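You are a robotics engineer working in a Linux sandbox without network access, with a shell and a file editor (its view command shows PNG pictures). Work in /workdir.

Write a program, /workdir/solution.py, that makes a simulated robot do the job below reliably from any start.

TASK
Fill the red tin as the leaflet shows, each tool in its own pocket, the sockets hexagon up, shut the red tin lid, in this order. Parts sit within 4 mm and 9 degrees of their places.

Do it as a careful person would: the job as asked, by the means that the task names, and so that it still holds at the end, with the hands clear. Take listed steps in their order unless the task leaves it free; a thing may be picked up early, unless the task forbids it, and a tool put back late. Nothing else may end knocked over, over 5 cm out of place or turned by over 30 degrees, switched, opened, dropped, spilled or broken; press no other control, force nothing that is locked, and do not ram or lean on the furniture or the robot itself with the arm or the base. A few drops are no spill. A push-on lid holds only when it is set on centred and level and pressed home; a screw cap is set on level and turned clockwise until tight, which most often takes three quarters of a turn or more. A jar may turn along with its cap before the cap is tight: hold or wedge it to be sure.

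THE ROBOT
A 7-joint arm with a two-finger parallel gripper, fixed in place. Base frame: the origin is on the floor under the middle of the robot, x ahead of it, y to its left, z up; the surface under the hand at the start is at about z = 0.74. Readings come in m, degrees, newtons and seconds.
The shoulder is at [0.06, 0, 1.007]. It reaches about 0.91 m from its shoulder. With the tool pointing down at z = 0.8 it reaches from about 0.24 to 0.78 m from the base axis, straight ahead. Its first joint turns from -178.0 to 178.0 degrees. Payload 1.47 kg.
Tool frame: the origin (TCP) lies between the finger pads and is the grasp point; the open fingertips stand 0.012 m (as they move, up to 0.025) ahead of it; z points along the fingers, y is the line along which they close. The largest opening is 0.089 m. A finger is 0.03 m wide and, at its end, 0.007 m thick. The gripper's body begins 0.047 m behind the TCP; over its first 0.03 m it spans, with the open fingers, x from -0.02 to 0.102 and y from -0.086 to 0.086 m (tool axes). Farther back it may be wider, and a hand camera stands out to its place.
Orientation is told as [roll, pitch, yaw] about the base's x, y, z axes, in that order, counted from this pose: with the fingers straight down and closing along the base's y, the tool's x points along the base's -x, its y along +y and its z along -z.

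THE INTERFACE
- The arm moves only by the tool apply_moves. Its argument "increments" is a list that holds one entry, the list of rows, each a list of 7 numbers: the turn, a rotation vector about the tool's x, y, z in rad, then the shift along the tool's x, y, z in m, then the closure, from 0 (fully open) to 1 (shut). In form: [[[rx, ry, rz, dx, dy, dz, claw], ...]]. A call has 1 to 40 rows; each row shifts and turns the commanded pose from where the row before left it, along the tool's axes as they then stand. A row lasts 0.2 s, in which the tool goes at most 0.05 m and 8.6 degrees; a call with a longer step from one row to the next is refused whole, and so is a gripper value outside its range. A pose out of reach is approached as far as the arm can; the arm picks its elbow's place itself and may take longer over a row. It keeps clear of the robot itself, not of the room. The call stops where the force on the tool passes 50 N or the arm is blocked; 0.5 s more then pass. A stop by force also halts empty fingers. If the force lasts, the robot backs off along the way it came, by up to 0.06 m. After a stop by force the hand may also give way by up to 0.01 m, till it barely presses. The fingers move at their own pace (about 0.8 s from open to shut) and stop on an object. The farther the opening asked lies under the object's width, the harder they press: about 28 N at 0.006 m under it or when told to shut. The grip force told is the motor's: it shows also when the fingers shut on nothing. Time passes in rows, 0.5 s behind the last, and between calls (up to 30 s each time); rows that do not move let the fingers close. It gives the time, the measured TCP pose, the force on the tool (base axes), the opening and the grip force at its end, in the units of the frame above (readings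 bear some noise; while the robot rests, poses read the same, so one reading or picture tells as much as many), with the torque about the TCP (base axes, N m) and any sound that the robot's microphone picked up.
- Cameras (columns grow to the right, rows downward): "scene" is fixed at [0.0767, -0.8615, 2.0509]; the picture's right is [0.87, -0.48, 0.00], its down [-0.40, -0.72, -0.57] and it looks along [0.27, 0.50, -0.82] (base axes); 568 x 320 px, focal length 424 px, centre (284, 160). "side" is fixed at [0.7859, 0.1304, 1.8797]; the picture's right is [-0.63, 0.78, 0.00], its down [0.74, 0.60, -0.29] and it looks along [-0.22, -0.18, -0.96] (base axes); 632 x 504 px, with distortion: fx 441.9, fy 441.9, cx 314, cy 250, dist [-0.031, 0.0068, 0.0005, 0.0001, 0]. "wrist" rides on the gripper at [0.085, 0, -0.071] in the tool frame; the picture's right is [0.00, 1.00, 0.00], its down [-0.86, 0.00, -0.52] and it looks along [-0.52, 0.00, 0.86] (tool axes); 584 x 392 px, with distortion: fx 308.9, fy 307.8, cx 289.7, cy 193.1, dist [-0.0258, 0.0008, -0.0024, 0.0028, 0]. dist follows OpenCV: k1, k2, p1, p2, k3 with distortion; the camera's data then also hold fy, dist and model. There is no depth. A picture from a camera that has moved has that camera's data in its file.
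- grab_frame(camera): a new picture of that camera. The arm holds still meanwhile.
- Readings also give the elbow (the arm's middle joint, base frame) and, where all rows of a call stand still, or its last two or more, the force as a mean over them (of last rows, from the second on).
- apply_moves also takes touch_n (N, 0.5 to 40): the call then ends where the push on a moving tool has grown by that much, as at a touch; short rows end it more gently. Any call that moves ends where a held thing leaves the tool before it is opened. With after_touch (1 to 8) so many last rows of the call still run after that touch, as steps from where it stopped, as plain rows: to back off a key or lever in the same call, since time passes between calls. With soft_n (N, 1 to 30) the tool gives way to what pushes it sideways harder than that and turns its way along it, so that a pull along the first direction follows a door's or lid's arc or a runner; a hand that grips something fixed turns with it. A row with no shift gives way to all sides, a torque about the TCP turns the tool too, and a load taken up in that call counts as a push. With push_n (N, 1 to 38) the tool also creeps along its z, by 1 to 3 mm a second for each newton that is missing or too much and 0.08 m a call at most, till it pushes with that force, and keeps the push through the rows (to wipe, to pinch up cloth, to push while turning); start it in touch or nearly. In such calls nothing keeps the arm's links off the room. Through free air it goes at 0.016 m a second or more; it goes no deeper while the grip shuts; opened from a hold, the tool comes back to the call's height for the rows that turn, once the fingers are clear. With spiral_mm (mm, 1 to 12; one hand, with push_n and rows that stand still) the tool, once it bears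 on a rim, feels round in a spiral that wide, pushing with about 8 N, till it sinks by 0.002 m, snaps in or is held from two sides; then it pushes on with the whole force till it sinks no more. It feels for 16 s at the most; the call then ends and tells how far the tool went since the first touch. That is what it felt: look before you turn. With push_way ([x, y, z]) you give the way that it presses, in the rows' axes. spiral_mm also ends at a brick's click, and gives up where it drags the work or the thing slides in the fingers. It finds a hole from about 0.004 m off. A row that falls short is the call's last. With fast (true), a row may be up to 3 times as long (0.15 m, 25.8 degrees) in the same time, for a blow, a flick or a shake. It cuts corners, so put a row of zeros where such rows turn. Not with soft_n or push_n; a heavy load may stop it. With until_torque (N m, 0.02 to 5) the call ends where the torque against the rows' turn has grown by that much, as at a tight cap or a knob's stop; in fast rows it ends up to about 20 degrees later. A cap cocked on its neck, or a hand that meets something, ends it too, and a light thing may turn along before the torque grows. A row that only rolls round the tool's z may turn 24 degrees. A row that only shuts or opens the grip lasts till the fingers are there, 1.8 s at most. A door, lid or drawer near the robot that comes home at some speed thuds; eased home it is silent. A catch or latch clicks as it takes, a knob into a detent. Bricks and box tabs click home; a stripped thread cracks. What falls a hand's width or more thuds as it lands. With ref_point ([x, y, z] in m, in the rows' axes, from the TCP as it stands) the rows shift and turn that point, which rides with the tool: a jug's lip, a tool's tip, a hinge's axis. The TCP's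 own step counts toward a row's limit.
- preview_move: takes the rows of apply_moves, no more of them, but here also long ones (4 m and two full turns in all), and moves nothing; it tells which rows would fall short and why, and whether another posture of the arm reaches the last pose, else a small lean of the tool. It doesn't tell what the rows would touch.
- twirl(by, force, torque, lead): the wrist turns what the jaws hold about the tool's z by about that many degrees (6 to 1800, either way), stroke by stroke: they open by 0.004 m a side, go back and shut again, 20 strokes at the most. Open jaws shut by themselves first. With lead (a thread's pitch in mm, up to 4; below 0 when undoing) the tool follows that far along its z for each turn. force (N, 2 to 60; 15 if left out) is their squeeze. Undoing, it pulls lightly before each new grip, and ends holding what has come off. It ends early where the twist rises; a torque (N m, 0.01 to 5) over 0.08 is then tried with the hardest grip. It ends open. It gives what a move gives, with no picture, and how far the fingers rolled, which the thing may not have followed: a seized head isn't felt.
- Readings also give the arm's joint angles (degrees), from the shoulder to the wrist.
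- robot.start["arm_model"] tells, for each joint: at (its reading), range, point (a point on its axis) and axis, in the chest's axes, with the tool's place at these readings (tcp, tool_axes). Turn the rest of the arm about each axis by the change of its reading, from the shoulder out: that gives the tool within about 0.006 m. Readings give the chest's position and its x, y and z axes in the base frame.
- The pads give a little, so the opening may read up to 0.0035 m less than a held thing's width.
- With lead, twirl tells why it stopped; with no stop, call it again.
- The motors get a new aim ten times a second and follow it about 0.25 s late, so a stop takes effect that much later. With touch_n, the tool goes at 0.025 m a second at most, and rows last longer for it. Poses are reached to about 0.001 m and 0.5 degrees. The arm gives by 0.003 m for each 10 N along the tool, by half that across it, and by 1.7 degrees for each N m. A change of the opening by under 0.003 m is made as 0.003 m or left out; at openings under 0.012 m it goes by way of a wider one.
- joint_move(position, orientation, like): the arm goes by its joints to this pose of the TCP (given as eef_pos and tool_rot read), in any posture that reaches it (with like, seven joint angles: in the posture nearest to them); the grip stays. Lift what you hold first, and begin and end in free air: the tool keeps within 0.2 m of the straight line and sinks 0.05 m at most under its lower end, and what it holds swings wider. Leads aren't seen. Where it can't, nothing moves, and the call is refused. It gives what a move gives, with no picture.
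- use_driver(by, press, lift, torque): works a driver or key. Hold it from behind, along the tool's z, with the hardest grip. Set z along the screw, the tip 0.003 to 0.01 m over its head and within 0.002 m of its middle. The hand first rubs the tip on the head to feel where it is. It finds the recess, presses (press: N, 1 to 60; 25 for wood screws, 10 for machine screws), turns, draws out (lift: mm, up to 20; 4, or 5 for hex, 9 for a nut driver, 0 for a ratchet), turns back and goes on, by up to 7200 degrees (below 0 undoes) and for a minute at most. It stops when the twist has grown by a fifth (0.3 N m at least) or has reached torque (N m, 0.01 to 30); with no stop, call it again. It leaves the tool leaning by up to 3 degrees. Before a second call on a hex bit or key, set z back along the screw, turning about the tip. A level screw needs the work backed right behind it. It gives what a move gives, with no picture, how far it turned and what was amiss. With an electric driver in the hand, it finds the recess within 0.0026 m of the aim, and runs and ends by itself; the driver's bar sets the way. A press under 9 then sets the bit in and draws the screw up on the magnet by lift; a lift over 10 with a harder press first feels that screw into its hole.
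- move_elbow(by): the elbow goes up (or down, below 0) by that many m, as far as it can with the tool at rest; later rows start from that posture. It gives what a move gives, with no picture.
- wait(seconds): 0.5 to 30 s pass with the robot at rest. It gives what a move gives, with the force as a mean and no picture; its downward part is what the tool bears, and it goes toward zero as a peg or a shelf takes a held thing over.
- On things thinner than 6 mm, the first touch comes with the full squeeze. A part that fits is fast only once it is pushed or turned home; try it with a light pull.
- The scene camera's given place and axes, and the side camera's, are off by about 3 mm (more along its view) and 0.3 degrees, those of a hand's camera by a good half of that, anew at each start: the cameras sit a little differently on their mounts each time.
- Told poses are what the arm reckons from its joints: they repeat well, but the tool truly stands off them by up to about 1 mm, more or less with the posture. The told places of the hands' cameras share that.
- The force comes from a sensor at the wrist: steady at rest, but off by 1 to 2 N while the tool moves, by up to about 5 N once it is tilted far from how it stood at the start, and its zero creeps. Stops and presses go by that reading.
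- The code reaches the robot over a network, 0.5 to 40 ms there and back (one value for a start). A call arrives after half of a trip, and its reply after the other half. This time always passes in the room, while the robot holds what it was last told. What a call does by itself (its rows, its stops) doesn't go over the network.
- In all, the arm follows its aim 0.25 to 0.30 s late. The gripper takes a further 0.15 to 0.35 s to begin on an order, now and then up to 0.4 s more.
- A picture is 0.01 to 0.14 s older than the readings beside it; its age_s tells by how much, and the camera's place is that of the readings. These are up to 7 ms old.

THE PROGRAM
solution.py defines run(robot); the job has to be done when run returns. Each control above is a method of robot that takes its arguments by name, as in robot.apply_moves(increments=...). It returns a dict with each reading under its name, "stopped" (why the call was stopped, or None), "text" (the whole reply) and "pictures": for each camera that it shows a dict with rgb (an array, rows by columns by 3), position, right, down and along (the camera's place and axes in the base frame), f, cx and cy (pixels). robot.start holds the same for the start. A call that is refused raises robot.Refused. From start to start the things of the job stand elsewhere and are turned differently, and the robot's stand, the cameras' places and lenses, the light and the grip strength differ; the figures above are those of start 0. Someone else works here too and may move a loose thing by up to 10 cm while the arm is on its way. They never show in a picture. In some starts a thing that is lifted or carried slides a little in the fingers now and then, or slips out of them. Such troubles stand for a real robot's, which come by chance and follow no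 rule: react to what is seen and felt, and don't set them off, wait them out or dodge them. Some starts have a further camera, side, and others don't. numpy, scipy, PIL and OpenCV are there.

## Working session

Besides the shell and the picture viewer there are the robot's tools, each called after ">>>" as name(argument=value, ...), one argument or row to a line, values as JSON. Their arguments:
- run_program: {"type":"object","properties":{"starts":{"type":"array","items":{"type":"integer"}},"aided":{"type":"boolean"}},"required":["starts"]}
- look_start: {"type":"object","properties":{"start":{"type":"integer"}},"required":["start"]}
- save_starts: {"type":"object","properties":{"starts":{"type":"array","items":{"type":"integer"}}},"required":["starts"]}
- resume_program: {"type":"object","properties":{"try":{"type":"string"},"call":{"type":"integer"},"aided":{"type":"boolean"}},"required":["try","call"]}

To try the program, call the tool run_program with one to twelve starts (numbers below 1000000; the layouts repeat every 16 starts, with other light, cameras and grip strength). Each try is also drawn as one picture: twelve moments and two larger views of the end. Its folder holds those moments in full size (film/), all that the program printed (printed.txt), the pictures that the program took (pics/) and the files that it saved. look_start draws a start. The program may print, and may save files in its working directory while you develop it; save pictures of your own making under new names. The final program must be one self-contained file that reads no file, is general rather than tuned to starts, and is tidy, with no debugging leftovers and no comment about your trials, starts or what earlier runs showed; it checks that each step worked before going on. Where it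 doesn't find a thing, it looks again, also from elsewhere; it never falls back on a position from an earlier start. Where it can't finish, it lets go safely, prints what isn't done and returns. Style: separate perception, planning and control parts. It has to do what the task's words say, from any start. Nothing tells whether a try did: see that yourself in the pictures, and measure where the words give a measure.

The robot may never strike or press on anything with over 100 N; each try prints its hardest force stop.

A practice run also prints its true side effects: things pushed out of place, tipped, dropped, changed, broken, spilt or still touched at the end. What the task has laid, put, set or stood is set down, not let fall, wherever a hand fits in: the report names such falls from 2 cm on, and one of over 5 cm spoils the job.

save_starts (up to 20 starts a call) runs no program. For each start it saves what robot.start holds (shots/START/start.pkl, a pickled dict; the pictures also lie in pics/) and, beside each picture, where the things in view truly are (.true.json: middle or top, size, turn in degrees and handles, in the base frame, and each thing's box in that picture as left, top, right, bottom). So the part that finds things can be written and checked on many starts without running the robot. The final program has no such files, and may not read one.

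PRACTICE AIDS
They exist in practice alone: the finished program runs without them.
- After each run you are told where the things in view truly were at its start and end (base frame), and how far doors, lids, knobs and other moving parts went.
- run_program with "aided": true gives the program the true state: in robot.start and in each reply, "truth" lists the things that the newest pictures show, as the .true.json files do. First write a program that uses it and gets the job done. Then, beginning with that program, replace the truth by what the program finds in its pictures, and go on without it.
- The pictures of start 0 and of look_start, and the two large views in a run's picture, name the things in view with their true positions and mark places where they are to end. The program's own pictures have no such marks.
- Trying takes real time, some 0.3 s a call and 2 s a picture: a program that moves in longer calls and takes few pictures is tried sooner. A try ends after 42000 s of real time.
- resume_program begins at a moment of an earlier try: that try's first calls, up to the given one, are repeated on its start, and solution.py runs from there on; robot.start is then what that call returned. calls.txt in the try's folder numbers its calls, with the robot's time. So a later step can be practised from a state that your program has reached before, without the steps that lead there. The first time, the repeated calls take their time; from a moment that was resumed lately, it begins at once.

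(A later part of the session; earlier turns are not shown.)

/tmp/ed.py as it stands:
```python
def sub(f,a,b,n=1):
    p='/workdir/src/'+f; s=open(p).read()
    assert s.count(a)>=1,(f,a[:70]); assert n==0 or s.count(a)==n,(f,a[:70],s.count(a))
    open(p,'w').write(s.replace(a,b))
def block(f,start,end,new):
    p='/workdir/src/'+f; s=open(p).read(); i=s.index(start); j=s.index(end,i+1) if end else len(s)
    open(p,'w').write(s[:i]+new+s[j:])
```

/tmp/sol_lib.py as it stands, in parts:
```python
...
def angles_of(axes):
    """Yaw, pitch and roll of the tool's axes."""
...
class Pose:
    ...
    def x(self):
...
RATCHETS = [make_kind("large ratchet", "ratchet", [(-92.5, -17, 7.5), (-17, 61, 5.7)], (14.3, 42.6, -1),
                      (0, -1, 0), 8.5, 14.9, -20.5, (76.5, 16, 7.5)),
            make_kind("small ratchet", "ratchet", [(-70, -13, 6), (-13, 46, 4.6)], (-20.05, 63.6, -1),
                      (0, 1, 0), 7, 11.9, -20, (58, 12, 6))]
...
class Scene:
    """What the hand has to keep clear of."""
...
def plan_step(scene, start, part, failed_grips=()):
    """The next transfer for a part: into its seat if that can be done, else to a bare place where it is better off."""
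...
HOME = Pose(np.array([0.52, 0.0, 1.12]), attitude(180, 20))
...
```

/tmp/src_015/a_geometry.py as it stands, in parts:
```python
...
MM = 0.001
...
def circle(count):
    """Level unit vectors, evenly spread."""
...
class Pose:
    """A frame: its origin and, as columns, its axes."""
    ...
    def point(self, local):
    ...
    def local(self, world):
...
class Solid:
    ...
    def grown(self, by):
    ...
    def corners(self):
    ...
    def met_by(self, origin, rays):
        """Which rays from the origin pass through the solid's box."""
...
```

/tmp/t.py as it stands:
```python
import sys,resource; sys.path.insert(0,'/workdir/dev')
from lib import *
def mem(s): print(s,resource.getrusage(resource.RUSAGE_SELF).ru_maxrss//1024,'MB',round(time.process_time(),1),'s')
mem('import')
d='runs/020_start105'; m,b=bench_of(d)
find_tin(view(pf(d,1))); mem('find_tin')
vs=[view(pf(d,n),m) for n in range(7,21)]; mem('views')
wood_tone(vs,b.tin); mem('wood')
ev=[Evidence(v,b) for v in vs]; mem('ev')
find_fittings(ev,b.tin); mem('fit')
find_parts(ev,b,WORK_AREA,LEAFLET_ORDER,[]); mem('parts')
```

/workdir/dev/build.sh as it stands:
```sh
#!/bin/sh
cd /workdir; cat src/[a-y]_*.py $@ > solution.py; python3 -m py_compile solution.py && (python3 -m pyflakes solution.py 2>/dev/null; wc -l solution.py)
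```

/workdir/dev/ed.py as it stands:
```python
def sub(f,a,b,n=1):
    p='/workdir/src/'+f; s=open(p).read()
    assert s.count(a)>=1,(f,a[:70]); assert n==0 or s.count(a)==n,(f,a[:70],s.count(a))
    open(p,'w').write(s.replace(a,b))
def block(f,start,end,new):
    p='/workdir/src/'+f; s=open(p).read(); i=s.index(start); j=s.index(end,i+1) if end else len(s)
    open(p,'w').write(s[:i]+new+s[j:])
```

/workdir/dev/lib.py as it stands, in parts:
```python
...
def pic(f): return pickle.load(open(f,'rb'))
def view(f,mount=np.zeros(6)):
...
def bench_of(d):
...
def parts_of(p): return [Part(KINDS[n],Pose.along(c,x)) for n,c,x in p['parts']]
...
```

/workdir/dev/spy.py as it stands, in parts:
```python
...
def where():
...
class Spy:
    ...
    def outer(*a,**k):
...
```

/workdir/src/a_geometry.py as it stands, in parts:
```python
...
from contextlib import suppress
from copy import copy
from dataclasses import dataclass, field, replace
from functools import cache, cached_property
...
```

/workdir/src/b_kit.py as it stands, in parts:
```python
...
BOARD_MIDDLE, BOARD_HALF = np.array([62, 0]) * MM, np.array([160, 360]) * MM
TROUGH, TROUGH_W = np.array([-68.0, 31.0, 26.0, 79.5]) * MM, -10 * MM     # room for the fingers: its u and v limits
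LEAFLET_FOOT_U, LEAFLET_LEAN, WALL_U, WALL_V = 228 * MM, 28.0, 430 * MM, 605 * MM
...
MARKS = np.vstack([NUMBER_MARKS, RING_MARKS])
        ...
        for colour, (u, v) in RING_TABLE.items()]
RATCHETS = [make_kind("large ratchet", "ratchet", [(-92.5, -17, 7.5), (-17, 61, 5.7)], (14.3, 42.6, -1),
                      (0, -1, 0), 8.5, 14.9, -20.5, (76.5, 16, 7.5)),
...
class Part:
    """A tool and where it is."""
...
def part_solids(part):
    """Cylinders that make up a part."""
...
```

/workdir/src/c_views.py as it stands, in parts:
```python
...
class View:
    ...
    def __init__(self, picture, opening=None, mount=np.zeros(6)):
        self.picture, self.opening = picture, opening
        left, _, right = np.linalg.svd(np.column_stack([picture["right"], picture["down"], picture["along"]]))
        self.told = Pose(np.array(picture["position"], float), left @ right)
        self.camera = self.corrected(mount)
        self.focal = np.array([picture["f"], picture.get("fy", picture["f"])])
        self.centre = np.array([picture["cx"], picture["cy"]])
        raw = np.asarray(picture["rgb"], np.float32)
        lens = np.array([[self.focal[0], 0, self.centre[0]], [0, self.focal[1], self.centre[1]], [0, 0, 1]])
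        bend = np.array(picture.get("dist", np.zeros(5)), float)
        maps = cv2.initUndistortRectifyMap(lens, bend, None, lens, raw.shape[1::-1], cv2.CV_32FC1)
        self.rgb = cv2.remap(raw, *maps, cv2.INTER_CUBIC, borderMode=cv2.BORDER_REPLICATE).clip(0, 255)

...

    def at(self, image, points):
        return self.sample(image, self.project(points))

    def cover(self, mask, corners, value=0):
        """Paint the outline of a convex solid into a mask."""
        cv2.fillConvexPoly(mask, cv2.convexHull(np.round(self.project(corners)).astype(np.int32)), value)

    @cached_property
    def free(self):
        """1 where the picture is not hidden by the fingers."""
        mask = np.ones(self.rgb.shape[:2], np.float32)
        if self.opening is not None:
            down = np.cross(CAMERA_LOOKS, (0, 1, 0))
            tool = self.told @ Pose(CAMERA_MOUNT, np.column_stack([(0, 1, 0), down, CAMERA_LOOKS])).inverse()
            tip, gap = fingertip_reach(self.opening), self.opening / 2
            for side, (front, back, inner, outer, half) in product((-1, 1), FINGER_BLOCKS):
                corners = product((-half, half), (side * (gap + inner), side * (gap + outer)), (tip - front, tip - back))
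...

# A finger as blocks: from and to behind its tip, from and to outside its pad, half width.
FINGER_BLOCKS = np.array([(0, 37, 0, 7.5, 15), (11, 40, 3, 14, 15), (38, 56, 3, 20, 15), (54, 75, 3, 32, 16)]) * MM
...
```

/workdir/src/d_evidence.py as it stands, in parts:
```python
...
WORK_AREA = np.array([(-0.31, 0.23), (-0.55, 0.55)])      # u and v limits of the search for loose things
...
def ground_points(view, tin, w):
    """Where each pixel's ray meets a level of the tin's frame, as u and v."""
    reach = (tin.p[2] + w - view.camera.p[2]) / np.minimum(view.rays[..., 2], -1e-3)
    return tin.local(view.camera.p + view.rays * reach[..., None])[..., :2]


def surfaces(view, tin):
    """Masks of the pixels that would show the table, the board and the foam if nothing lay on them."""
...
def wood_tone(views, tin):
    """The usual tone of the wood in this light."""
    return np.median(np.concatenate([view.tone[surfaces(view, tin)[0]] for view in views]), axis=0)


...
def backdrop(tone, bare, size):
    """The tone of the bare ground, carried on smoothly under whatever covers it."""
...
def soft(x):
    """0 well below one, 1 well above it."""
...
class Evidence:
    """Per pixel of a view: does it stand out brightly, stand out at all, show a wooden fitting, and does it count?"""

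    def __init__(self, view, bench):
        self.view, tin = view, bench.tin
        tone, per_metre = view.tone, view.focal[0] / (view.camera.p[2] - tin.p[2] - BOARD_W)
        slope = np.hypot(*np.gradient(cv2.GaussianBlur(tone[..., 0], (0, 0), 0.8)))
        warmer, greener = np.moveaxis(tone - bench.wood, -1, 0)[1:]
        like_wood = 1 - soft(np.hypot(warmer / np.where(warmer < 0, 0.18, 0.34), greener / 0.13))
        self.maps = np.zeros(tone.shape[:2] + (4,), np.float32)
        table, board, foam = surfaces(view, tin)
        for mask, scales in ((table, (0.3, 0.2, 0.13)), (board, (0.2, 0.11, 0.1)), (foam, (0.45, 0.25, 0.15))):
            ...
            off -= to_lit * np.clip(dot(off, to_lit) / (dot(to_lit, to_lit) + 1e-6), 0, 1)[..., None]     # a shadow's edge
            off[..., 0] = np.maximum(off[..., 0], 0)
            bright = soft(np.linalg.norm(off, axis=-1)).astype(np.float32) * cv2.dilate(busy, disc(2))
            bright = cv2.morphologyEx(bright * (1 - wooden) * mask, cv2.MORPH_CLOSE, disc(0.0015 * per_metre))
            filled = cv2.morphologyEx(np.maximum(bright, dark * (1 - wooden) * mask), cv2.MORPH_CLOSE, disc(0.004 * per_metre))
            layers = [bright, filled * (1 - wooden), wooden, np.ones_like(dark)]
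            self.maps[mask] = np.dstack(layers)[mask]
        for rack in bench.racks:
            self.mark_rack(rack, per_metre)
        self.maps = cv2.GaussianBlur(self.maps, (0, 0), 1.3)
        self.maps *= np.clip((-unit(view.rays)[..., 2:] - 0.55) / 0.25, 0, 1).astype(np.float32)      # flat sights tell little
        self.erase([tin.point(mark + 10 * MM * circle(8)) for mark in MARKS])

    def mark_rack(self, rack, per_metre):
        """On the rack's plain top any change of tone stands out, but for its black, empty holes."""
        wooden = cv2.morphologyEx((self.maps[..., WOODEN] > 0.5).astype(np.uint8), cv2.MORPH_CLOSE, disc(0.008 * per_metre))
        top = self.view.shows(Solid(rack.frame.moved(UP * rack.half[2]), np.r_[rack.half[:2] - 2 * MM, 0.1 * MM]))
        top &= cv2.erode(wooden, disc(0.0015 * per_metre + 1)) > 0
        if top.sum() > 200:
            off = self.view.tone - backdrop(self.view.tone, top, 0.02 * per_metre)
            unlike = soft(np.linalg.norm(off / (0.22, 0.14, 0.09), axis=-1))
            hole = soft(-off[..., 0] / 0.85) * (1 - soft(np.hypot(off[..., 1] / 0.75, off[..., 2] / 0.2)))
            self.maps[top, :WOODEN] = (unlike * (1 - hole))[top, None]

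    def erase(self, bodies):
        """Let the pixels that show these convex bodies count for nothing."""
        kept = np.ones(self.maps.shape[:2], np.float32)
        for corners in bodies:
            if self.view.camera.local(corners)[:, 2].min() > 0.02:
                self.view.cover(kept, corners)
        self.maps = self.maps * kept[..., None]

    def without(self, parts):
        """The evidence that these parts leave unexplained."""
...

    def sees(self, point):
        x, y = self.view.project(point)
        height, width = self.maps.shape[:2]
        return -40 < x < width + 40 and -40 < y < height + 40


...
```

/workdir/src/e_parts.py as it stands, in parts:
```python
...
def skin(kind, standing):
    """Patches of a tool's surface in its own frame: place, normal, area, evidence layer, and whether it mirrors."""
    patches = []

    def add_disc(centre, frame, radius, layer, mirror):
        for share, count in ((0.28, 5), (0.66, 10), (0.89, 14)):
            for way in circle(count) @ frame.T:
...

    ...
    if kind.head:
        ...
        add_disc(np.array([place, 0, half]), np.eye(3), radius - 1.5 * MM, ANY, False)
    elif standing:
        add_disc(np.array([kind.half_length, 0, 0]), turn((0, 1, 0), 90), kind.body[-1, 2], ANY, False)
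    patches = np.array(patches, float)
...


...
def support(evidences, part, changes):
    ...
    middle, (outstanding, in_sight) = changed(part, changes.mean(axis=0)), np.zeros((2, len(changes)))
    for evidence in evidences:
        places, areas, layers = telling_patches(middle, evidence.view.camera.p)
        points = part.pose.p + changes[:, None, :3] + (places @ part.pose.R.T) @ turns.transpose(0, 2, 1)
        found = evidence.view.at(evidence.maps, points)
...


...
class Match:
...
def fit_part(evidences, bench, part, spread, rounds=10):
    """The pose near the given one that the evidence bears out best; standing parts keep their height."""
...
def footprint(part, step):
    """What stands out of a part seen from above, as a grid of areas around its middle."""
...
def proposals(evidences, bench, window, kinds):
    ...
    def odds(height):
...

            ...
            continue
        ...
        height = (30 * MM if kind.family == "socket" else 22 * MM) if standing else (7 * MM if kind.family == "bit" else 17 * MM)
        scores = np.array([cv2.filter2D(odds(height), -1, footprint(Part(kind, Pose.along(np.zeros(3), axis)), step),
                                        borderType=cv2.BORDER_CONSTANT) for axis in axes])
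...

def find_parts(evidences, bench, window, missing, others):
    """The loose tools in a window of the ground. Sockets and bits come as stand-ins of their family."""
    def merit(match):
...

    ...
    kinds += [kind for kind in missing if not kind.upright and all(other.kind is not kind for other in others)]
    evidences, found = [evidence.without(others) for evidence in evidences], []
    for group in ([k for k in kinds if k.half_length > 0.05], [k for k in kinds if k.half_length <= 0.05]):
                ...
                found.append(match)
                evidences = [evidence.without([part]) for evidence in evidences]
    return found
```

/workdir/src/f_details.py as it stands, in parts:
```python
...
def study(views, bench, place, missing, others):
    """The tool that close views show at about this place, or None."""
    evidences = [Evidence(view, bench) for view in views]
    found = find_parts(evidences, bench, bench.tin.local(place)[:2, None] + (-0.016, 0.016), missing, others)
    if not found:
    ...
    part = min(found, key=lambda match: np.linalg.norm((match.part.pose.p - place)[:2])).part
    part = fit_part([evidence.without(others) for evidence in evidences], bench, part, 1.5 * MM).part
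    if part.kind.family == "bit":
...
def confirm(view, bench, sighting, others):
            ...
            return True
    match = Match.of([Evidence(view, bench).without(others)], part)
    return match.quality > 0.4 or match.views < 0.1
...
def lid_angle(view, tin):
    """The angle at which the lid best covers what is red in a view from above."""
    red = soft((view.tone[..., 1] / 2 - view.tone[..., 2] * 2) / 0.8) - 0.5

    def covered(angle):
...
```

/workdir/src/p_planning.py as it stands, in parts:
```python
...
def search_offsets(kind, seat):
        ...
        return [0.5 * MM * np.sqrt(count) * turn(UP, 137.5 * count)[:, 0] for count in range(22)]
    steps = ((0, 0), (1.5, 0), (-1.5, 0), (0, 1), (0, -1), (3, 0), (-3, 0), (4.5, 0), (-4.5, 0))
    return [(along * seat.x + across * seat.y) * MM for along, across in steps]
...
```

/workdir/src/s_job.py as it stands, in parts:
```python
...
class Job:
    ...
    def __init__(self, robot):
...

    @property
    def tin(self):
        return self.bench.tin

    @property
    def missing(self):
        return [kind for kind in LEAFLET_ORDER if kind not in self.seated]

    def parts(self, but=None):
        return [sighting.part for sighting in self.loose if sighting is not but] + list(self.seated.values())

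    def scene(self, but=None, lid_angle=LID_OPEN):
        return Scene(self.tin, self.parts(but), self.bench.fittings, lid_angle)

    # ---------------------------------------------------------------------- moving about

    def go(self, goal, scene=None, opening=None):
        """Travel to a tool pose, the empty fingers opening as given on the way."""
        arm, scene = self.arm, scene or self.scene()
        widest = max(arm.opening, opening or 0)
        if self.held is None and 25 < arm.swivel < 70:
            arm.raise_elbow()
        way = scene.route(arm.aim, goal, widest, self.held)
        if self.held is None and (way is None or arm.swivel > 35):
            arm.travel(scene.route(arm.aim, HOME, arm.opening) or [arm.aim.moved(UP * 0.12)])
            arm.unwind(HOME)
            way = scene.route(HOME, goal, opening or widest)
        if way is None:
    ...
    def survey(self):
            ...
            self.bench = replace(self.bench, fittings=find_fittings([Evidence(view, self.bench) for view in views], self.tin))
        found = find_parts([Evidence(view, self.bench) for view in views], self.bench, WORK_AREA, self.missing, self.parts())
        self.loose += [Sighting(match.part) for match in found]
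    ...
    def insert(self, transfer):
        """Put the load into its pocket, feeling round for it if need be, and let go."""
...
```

```bash
cd /workdir && python3 - <<'E'
import sys; sys.path.insert(0,'dev')
from ed import *
sub('b_kit.py','(14.3, 42.6, -1)','(14.1, 43.1, -1)')
sub('b_kit.py','[-68.0, 31.0, 26.0, 79.5]','[-68.0, 31.4, 26.0, 79.5]')
sub('p_planning.py','((0, 0), (1.5, 0), (-1.5, 0), (0, 1), (0, -1), (3, 0), (-3, 0), (4.5, 0), (-4.5, 0))','((0, 0), (1.2, 0), (-1.2, 0), (2.4, 0), (-2.4, 0), (0, 1), (0, -1), (3.6, 0), (-3.6, 0), (5, 0), (-5, 0))')
# memory
sub('c_views.py','''        raw = np.asarray(picture["rgb"], np.float32)
''','''        raw = np.asarray(picture["rgb"], np.uint8)
''')
sub('c_views.py','borderMode=cv2.BORDER_REPLICATE).clip(0, 255)','borderMode=cv2.BORDER_REPLICATE)')
block('c_views.py','''    @cached_property
    def rays(self):''','''# A finger as blocks''','''    @property
    def rays(self):
        """The line of sight of every pixel."""
        columns, rows = (np.arange(size) for size in self.rgb.shape[1::-1])
        right, down, along = self.camera.R.T
        sideways = np.outer((columns - self.centre[0]) / self.focal[0], right) + along
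        return sideways.astype(np.float32) + np.outer((rows - self.centre[1]) / self.focal[1], down).astype(np.float32)[:, None]

    def shows(self, solid):
        return solid.met_by(self.camera.p, self.rays)

    @property
    def tone(self):
        """Per pixel: lightness, warmth (red against blue) and greenness, on a log scale."""
        red, green, blue = np.moveaxis(np.log(cv2.GaussianBlur(self.rgb.astype(np.float32), (0, 0), 0.7) + 12), -1, 0)
        return np.dstack([(red + green + blue) / 3, red - blue, green - (red + blue) / 2])

    @cached_property
    def grey(self):
        return self.rgb.mean(axis=2, dtype=np.float32)

    @cached_property
    def brightness(self):
        return self.rgb.max(axis=2).astype(np.float32)


''')
sub('d_evidence.py','''    reach = (tin.p[2] + w - view.camera.p[2]) / np.minimum(view.rays[..., 2], -1e-3)
    return tin.local(view.camera.p + view.rays * reach[..., None])[..., :2]''','''    rays = view.rays
    reach = (tin.p[2] + w - view.camera.p[2]) / np.minimum(rays[..., 2:], -1e-3)
    return tin.local(view.camera.p + rays * reach)[..., :2]''')
sub('d_evidence.py','''np.median(np.concatenate([view.tone[surfaces(view, tin)[0]] for view in views]), axis=0)''','''np.median(np.concatenate([view.tone[surfaces(view, tin)[0]][::7].copy() for view in views]), axis=0)''')
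sub('d_evidence.py','self.mark_rack(rack, per_metre)','self.mark_rack(rack, tone, per_metre)')
sub('d_evidence.py','def mark_rack(self, rack, per_metre)','def mark_rack(self, rack, tone, per_metre)')
sub('d_evidence.py','off = self.view.tone - backdrop(self.view.tone, top','off = tone - backdrop(tone, top')
block('d_evidence.py','''        self.maps = self.maps * kept[..., None]''','''    def sees(self''','''        self.maps *= kept[..., None]

    def discount(self, parts):
        """Keep only what these parts leave unexplained."""
        self.erase([solid.grown(1.5 * MM).corners() for part in parts for solid in part_solids(part)])

''')
sub('d_evidence.py','def __init__(self, view, bench):','def __init__(self, view, bench, known=()):')
sub('d_evidence.py','''        self.erase([tin.point(mark + 10 * MM * circle(8)) for mark in MARKS])
''','''        self.erase([tin.point(mark + 10 * MM * circle(8)) for mark in MARKS])
        self.discount(known)
''')
sub('e_parts.py','''def find_parts(evidences, bench, window, missing, others):
    """The loose tools in a window of the ground. Sockets and bits come as stand-ins of their family."""''','''def find_parts(views, bench, window, missing, others):
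    """The loose tools in a window of the ground. Sockets and bits come as stand-ins of their family."""''')
sub('e_parts.py','evidences, found = [evidence.without(others) for evidence in evidences], []','evidences, found = [Evidence(view, bench, others) for view in views], []')
sub('e_parts.py','''                evidences = [evidence.without([part]) for evidence in evidences]
''','''                for evidence in evidences:
                    evidence.discount([part])
''')
block('e_parts.py','''        scores = np.array([cv2.filter2D''','''            if standing:
                yield from bench''','''        best, choice = np.zeros(inside.shape), np.zeros(inside.shape, int)
        for index, axis in enumerate(axes):
            shape = footprint(Part(kind, Pose.along(np.zeros(3), axis)), step)
            score = cv2.filter2D(odds(height), -1, shape, borderType=cv2.BORDER_CONSTANT) * inside
            best, choice = np.maximum(best, score), np.where(score > best, index, choice)
        peaks = np.argwhere((best == ndimage.maximum_filter(best, 11)) & (best > 0.5))
        for row, column in sorted(peaks, key=lambda at: -best[tuple(at)])[:20 if kind.upright else 6]:
            axis, foot = tin.R @ axes[choice[row, column]], ground[row, column]
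''')
sub('f_details.py','''    evidences = [Evidence(view, bench) for view in views]
    found = find_parts(evidences, bench,''','''    found = find_parts(views, bench,''')
sub('f_details.py','fit_part([evidence.without(others) for evidence in evidences], bench','fit_part([Evidence(view, bench, others) for view in views], bench')
sub('f_details.py','Evidence(view, bench).without(others)','Evidence(view, bench, others)',0)
sub('s_job.py','find_parts([Evidence(view, self.bench) for view in views], self.bench, WORK_AREA','find_parts(views, self.bench, WORK_AREA')
sub('f_details.py','''    red = soft((view.tone[..., 1] / 2 - view.tone[..., 2] * 2) / 0.8) - 0.5
''','''    red = soft(view.tone @ (0, 0.5, -2) / 0.8) - 0.5
''')
sub('a_geometry.py','from copy import copy\n','')
E
grep -n 'copy(' src/*.py; grep -ln 'without\|find_parts' dev/*.py; sed -i 's/find_parts(ev,b/del ev; find_parts(vs,b/' /tmp/t.py; python3 /tmp/t.py; cat dev/t_seat.py dev/t_det.py
```

```text
src/d_evidence.py:57:    return np.median(np.concatenate([view.tone[surfaces(view, tin)[0]][::7].copy() for view in views]), axis=0)
dev/t_close.py
dev/t_det.py
dev/t_seat.py
import 91 MB 0.5 s
find_tin 133 MB 2.7 s
views 133 MB 2.8 s
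wood 166 MB 4.8 s
ev 245 MB 8.7 s
fit 245 MB 8.9 s
parts 246 MB 20.8 s
from lib import *
rows=[]
for d in sys.argv[1:]:
  m,b=bench_of(d)
  for tag,kind in (('largeratc',RATCHETS[0]),('smallratc',RATCHETS[1]),('longexten',EXTENSIONS[0]),('shortexte',EXTENSIONS[1])):
    fs=sorted(glob.glob(d+f'/*_{tag}_checkseat.pkl'))[:2]
    for i in range(0,len(fs),2):
        vs=[view(f,m) for f in fs[i:i+2]]; others=[q for q in parts_of(pic(fs[i])) if q.kind is not kind]
        seated=Part(kind,b.tin@kind.seat); ev=[Evidence(v,b).without(others) for v in vs]
        mt=fit_part(ev,b,seated,2*MM); m0=Match.of(ev,seated)
        print(d[-2:],tag,round(mt.quality,2),round(m0.quality,2),round(mt.views,2),(b.tin.local(mt.part.pose.p)-kind.seat.p)*1e3,angle_between(mt.part.pose.x,seated.pose.x).round(1),in_its_seat(vs,b,kind,others))
        if i==0 and tag=='largeratc' and d==sys.argv[-1]:
            for v,e in zip(vs,ev):
                a=v.rgb.astype(np.uint8).copy(); c=evimg(e); draw(c,v,mt.part,(255,0,0)); rows.append(np.hstack([a,c]))
save(np.vstack(rows))
from t_study import *
def report(found,truth,tin,verbose=False):
    used=set(); lines=[]
    for k,t in truth.items():
        c=[m for m in found if np.linalg.norm((m.part.pose.p-t.pose.p)[:2])<0.012 and m.part.kind.family==k.family and (k.upright or m.part.kind is k) and m.part.standing==t.standing]
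        if not c: lines.append(f'   MISS {k.name} {(tin.local(t.pose.p)*1e3).round()} {t.standing}'); continue
        m=c[0]; used.add(m); e=(m.part.pose.p-t.pose.p)*1e3; a=angle_between(m.part.pose.x,t.pose.x)
        if k.family in('socket','extension'): a=min(a,180-a)
        if verbose or np.abs(e).max()>4 or a>10 or m.quality<0.58: lines.append(f'   {k.name} as {m.part.kind.name} e{e.round()} ang {a:.0f} q{m.quality:.2f} n{m.views:.1f} s{m.score:.0f}')
    for m in found:
        if m not in used: lines.append(f'   FALSE {m.part.kind.name} st={m.part.standing} {(tin.local(m.part.pose.p)*1e3).round()} q{m.quality:.2f} n{m.views:.1f} s{m.score:.0f}')
    return lines
if __name__=='__main__':
  for d in sys.argv[1:]:
    m,b=bench_any(d); fs=sorted(glob.glob(d+'/*_survey.pkl')); n0=int(os.path.basename(fs[0])[:3])
    fs=[f for i,f in enumerate(fs) if int(os.path.basename(f)[:3])==n0+i][:14]+sorted(glob.glob(d+'/*_cal.pkl'))
    t0=time.time(); found=find_parts([Evidence(view(f,m),b) for f in fs],b,WORK_AREA,LEAFLET_ORDER,[])
    T={}
    for f in sorted(fs): T.update(truth_parts(pic(f)))
    print(d[-2:],len(found),'found; %.0f s'%(time.time()-t0),*report(found,T,b.tin),flush=True)
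```

```bash
cd /workdir && sed -i 's/\[::7\].copy()/[::7].copy()/' src/d_evidence.py && python3 - <<'E'
import sys; sys.path.insert(0,'dev')
from ed import *
sub('d_evidence.py','[view.tone[surfaces(view, tin)[0]][::7].copy() for view in views]','[view.tone[::3, ::3][surfaces(view, tin)[0][::3, ::3]] for view in views]')
E
sed -i 's/Evidence(v,b).without(others)/Evidence(v,b,others)/; s/angle_between(mt.part.pose.x,seated.pose.x).round(1)/np.degrees(b.tin.R.T@(mt.part.pose.x-seated.pose.x)).round(1),[(round(q.pose.p[2]*1e3-b.tin.p[2]*1e3,1)) for k,q in truth_parts(pic(fs[0])).items() if k is kind]/' dev/t_seat.py; sed -i 's/find_parts(\[Evidence(view(f,m),b) for f in fs\]/find_parts([view(f,m) for f in fs]/' dev/t_det.py; python3 dev/t_seat.py runs/018* runs/019* runs/020_start{105,108,111,99,96} | sort -k2,2 -s
```

```text
68 largeratc 0.57 0.54 1.52 [ 1.4   0.31 -0.36] [-0.2  0.1 -2.6] [np.float64(-0.3)] True
71 largeratc 0.58 0.56 1.52 [1.05 1.06 1.12] [-0.2  0.1 -2.5] [np.float64(-0.5)] True
75 largeratc 0.65 0.62 1.5 [1.25 1.52 1.76] [-0.3  0.2 -4.5] [np.float64(1.4)] True
82 largeratc 0.66 0.64 1.38 [-0.62 -0.15  0.79] [ 0.6  0.  -1.4] [np.float64(-0.5)] True
85 largeratc 0.62 0.61 1.37 [0.99 0.24 0.45] [ 0.   0.  -1.3] [np.float64(-0.5)] True
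87 largeratc 0.64 0.64 1.39 [0.19 0.88 0.6 ] [ 0.1  0.  -1.6] [np.float64(-0.7)] True
05 largeratc 0.58 0.56 1.39 [ 1.31  0.11 -0.56] [-0.   0.1 -2.4] [np.float64(-1.0)] True
08 largeratc 0.62 0.61 1.37 [ 0.17 -0.23  0.42] [ 0.3  0.  -1.9] [np.float64(-0.6)] True
11 largeratc 0.56 0.53 1.39 [ 1.74  0.77 -0.48] [ 0.   0.1 -2.6] [np.float64(-0.5)] True
99 largeratc 0.69 0.67 1.34 [ 0.43 -0.89  2.08] [-0.2  0.  -0.5] [np.float64(2.7)] True
96 largeratc 0.63 0.61 1.34 [ 0.27 -0.99  2.1 ] [-0.4  0.  -0.2] [np.float64(2.5)] True
68 longexten 0.69 0.68 1.66 [ 0.06 -0.24 -1.47] [-0.8 -0.   0.2] [np.float64(20.2)] True
71 longexten 0.72 0.71 1.67 [ 0.45 -0.14 -1.04] [-0.8 -0.  -0.2] [np.float64(-0.0)] True
75 longexten 0.77 0.75 1.66 [ 0.26  1.4  -1.04] [-0.6 -0.  -0.2] [np.float64(-0.1)] True
82 longexten 0.77 0.74 1.65 [-1.01 -1.36 -0.66] [-0.5 -0.  -0.5] [np.float64(-0.0)] True
85 longexten 0.74 0.73 1.66 [ 0.07  0.27 -1.07] [-0.3 -0.  -0.2] [np.float64(-0.0)] True
87 longexten 0.78 0.77 1.67 [ 0.71 -0.23 -1.17] [-0.5 -0.  -0.1] [np.float64(-0.2)] True
05 longexten 0.67 0.62 1.67 [ 1.85  0.3  -1.64] [-0.6 -0.   0.3] [np.float64(-0.5)] True
08 longexten 0.76 0.75 1.66 [-0.32 -0.37 -1.01] [-0.5 -0.  -0.2] [np.float64(-0.1)] True
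11 longexten 0.67 0.61 1.67 [ 1.92  1.19 -1.96] [-0.7 -0.   0.7] [np.float64(22.0)] True
99 longexten 0.8 0.79 1.66 [ 0.67 -0.16 -1.02] [-0.3 -0.  -0.2] [np.float64(0.2)] True
96 longexten 0.76 0.74 1.65 [ 0.8   0.39 -1.04] [-0.  -0.  -0.2] [np.float64(-0.0)] True
68 shortexte 0.58 0.58 1.74 [ 0.12  0.03 -0.39] [-0.2 -0.  -0.9] [np.float64(-21.8)] True
71 shortexte 0.72 0.71 1.74 [ 0.15 -0.9  -0.12] [-0.7 -0.  -1.3] [np.float64(-22.0)] True
75 shortexte 0.75 0.75 1.74 [ 0.43 -0.37 -0.51] [-0.9 -0.  -1.1] [np.float64(-10.1)] True
82 shortexte 0.74 0.73 1.74 [-0.26 -0.98 -0.19] [-0.4 -0.  -1.4] [np.float64(-22.0)] True
85 shortexte 0.73 0.66 1.74 [ 1.87 -1.21  0.07] [-1.4 -0.  -1.5] [np.float64(-22.0)] True
87 shortexte 0.77 0.74 1.74 [ 1.15 -0.65 -0.73] [-0.4 -0.  -0.3] [np.float64(-21.2)] True
05 shortexte 0.65 0.61 1.74 [ 1.58 -0.86 -1.03] [-1.  -0.  -0.1] [np.float64(-22.5)] True
08 shortexte 0.7 0.69 1.73 [ 0.39 -1.23 -0.54] [-0.  -0.  -0.5] [np.float64(-22.1)] True
11 shortexte 0.65 0.63 1.74 [ 0.81  0.82 -1.25] [ 0.2 -0.  -0. ] [np.float64(-22.0)] True
99 shortexte 0.8 0.74 1.73 [ 1.67 -0.83 -1.04] [-0.6 -0.  -0. ] [np.float64(-21.8)] True
96 shortexte 0.75 0.72 1.73 [-0.99  0.21 -1.53] [ 1.4 -0.   1.3] [np.float64(-22.0)] True
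68 smallratc 0.69 0.67 1.65 [ 0.62  0.91 -0.3 ] [ 0.1 -0.  -2.1] [np.float64(20.7)] True
71 smallratc 0.71 0.69 1.66 [0.62 0.99 0.1 ] [-0.3 -0.  -1.6] [np.float64(-0.5)] True
75 smallratc 0.74 0.73 1.66 [ 0.4   1.89 -1.08] [-0.3 -0.  -1.1] [np.float64(21.4)] True
82 smallratc 0.76 0.71 1.65 [-1.6   0.28  0.11] [-0.2 -0.  -1.7] [np.float64(19.5)] True
85 smallratc 0.74 0.73 1.65 [ 0.36  1.37 -0.32] [-0.2 -0.  -1.4] [np.float64(-0.5)] True
87 smallratc 0.77 0.75 1.67 [ 0.73  1.46 -0.82] [-0.5 -0.  -1.4] [np.float64(-0.7)] True
05 smallratc 0.69 0.67 1.67 [ 0.81  1.64 -1.54] [-0.1 -0.  -1.6] [np.float64(19.0)] True
08 smallratc 0.76 0.74 1.65 [-0.5   0.97 -0.39] [-0.5 -0.  -1.4] [np.float64(-0.6)] True
11 smallratc 0.69 0.68 1.67 [ 0.26  1.05 -1.85] [ 0.1 -0.  -2. ] [np.float64(-0.5)] True
99 smallratc 0.76 0.75 1.65 [0.03 0.49 0.22] [ 0.3 -0.  -1.8] [np.float64(19.7)] True
96 smallratc 0.72 0.69 1.66 [ 0.86  1.33 -0.33] [-0.3 -0.  -1.5] [np.float64(19.5)] True
```

View /tmp/o.png

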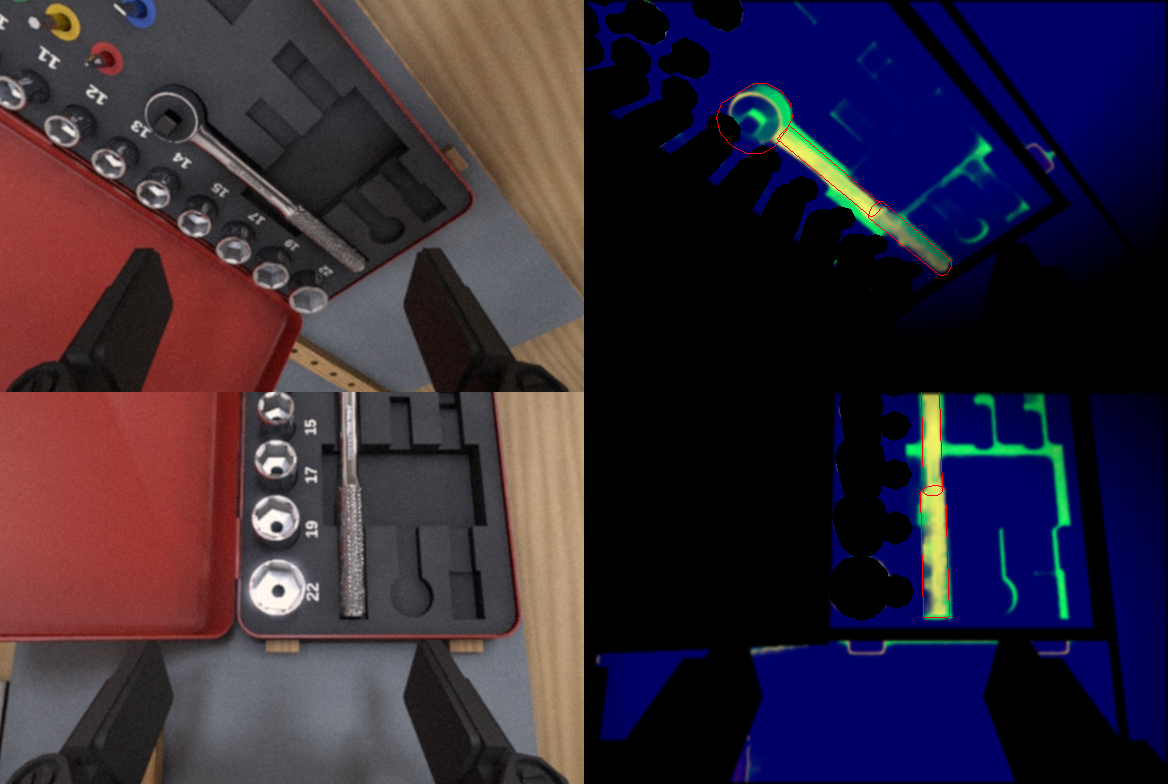

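```bash
cd /workdir && (python3 dev/t_det.py runs/020_start{96,99,105} > /tmp/a.txt & python3 dev/t_det.py runs/020_start{108,111} runs/018_start75 > /tmp/b.txt; wait); cat /tmp/a.txt /tmp/b.txt | cut -c1-400; cat > /tmp/t2.py <<'E'
import sys; sys.path.insert(0,'/workdir/dev')
from lib import *
for d in ('runs/020_start96','runs/020_start99','runs/019_start82'):
    m,b=bench_of(d); f=sorted(glob.glob(d+'/*largeratc_pickup.pkl'))[0]; P=parts_of(pic(f)); q=[x for x in P if x.kind is RATCHETS[0]][0]
    t=plan_step(Scene(b.tin,[x for x in P if x is not q],b.fittings),HOME,q); print(b.tin.local(t.goal.p)*1e3,angles_of(t.place.R))
E
python3 /tmp/t2.py; dev/build.sh dev/spy.py; rm -rf runs/020_start{97,102,104,106,109,110}
```

```text
96 19 found; 12 s    short extension as short extension e[ 0.  1. -1.] ang 11 q0.67 n3.2 s522
99 19 found; 12 s    11 mm socket as 11 mm socket e[ 0.  0. -0.] ang 0 q0.56 n1.2 s39
05 19 found; 12 s
08 19 found; 12 s    19 mm socket as 19 mm socket e[-4.  0. -4.] ang 24 q0.83 n1.8 s403
11 19 found; 13 s
75 19 found; 12 s
[14.1 43.1 -1. ] [89.94  0.    0.  ]
[14.1 43.1 -1. ] [89.95 -0.    0.  ]
[14.1 43.1 -1. ] [89.97  0.    0.  ]
2035 solution.py
```

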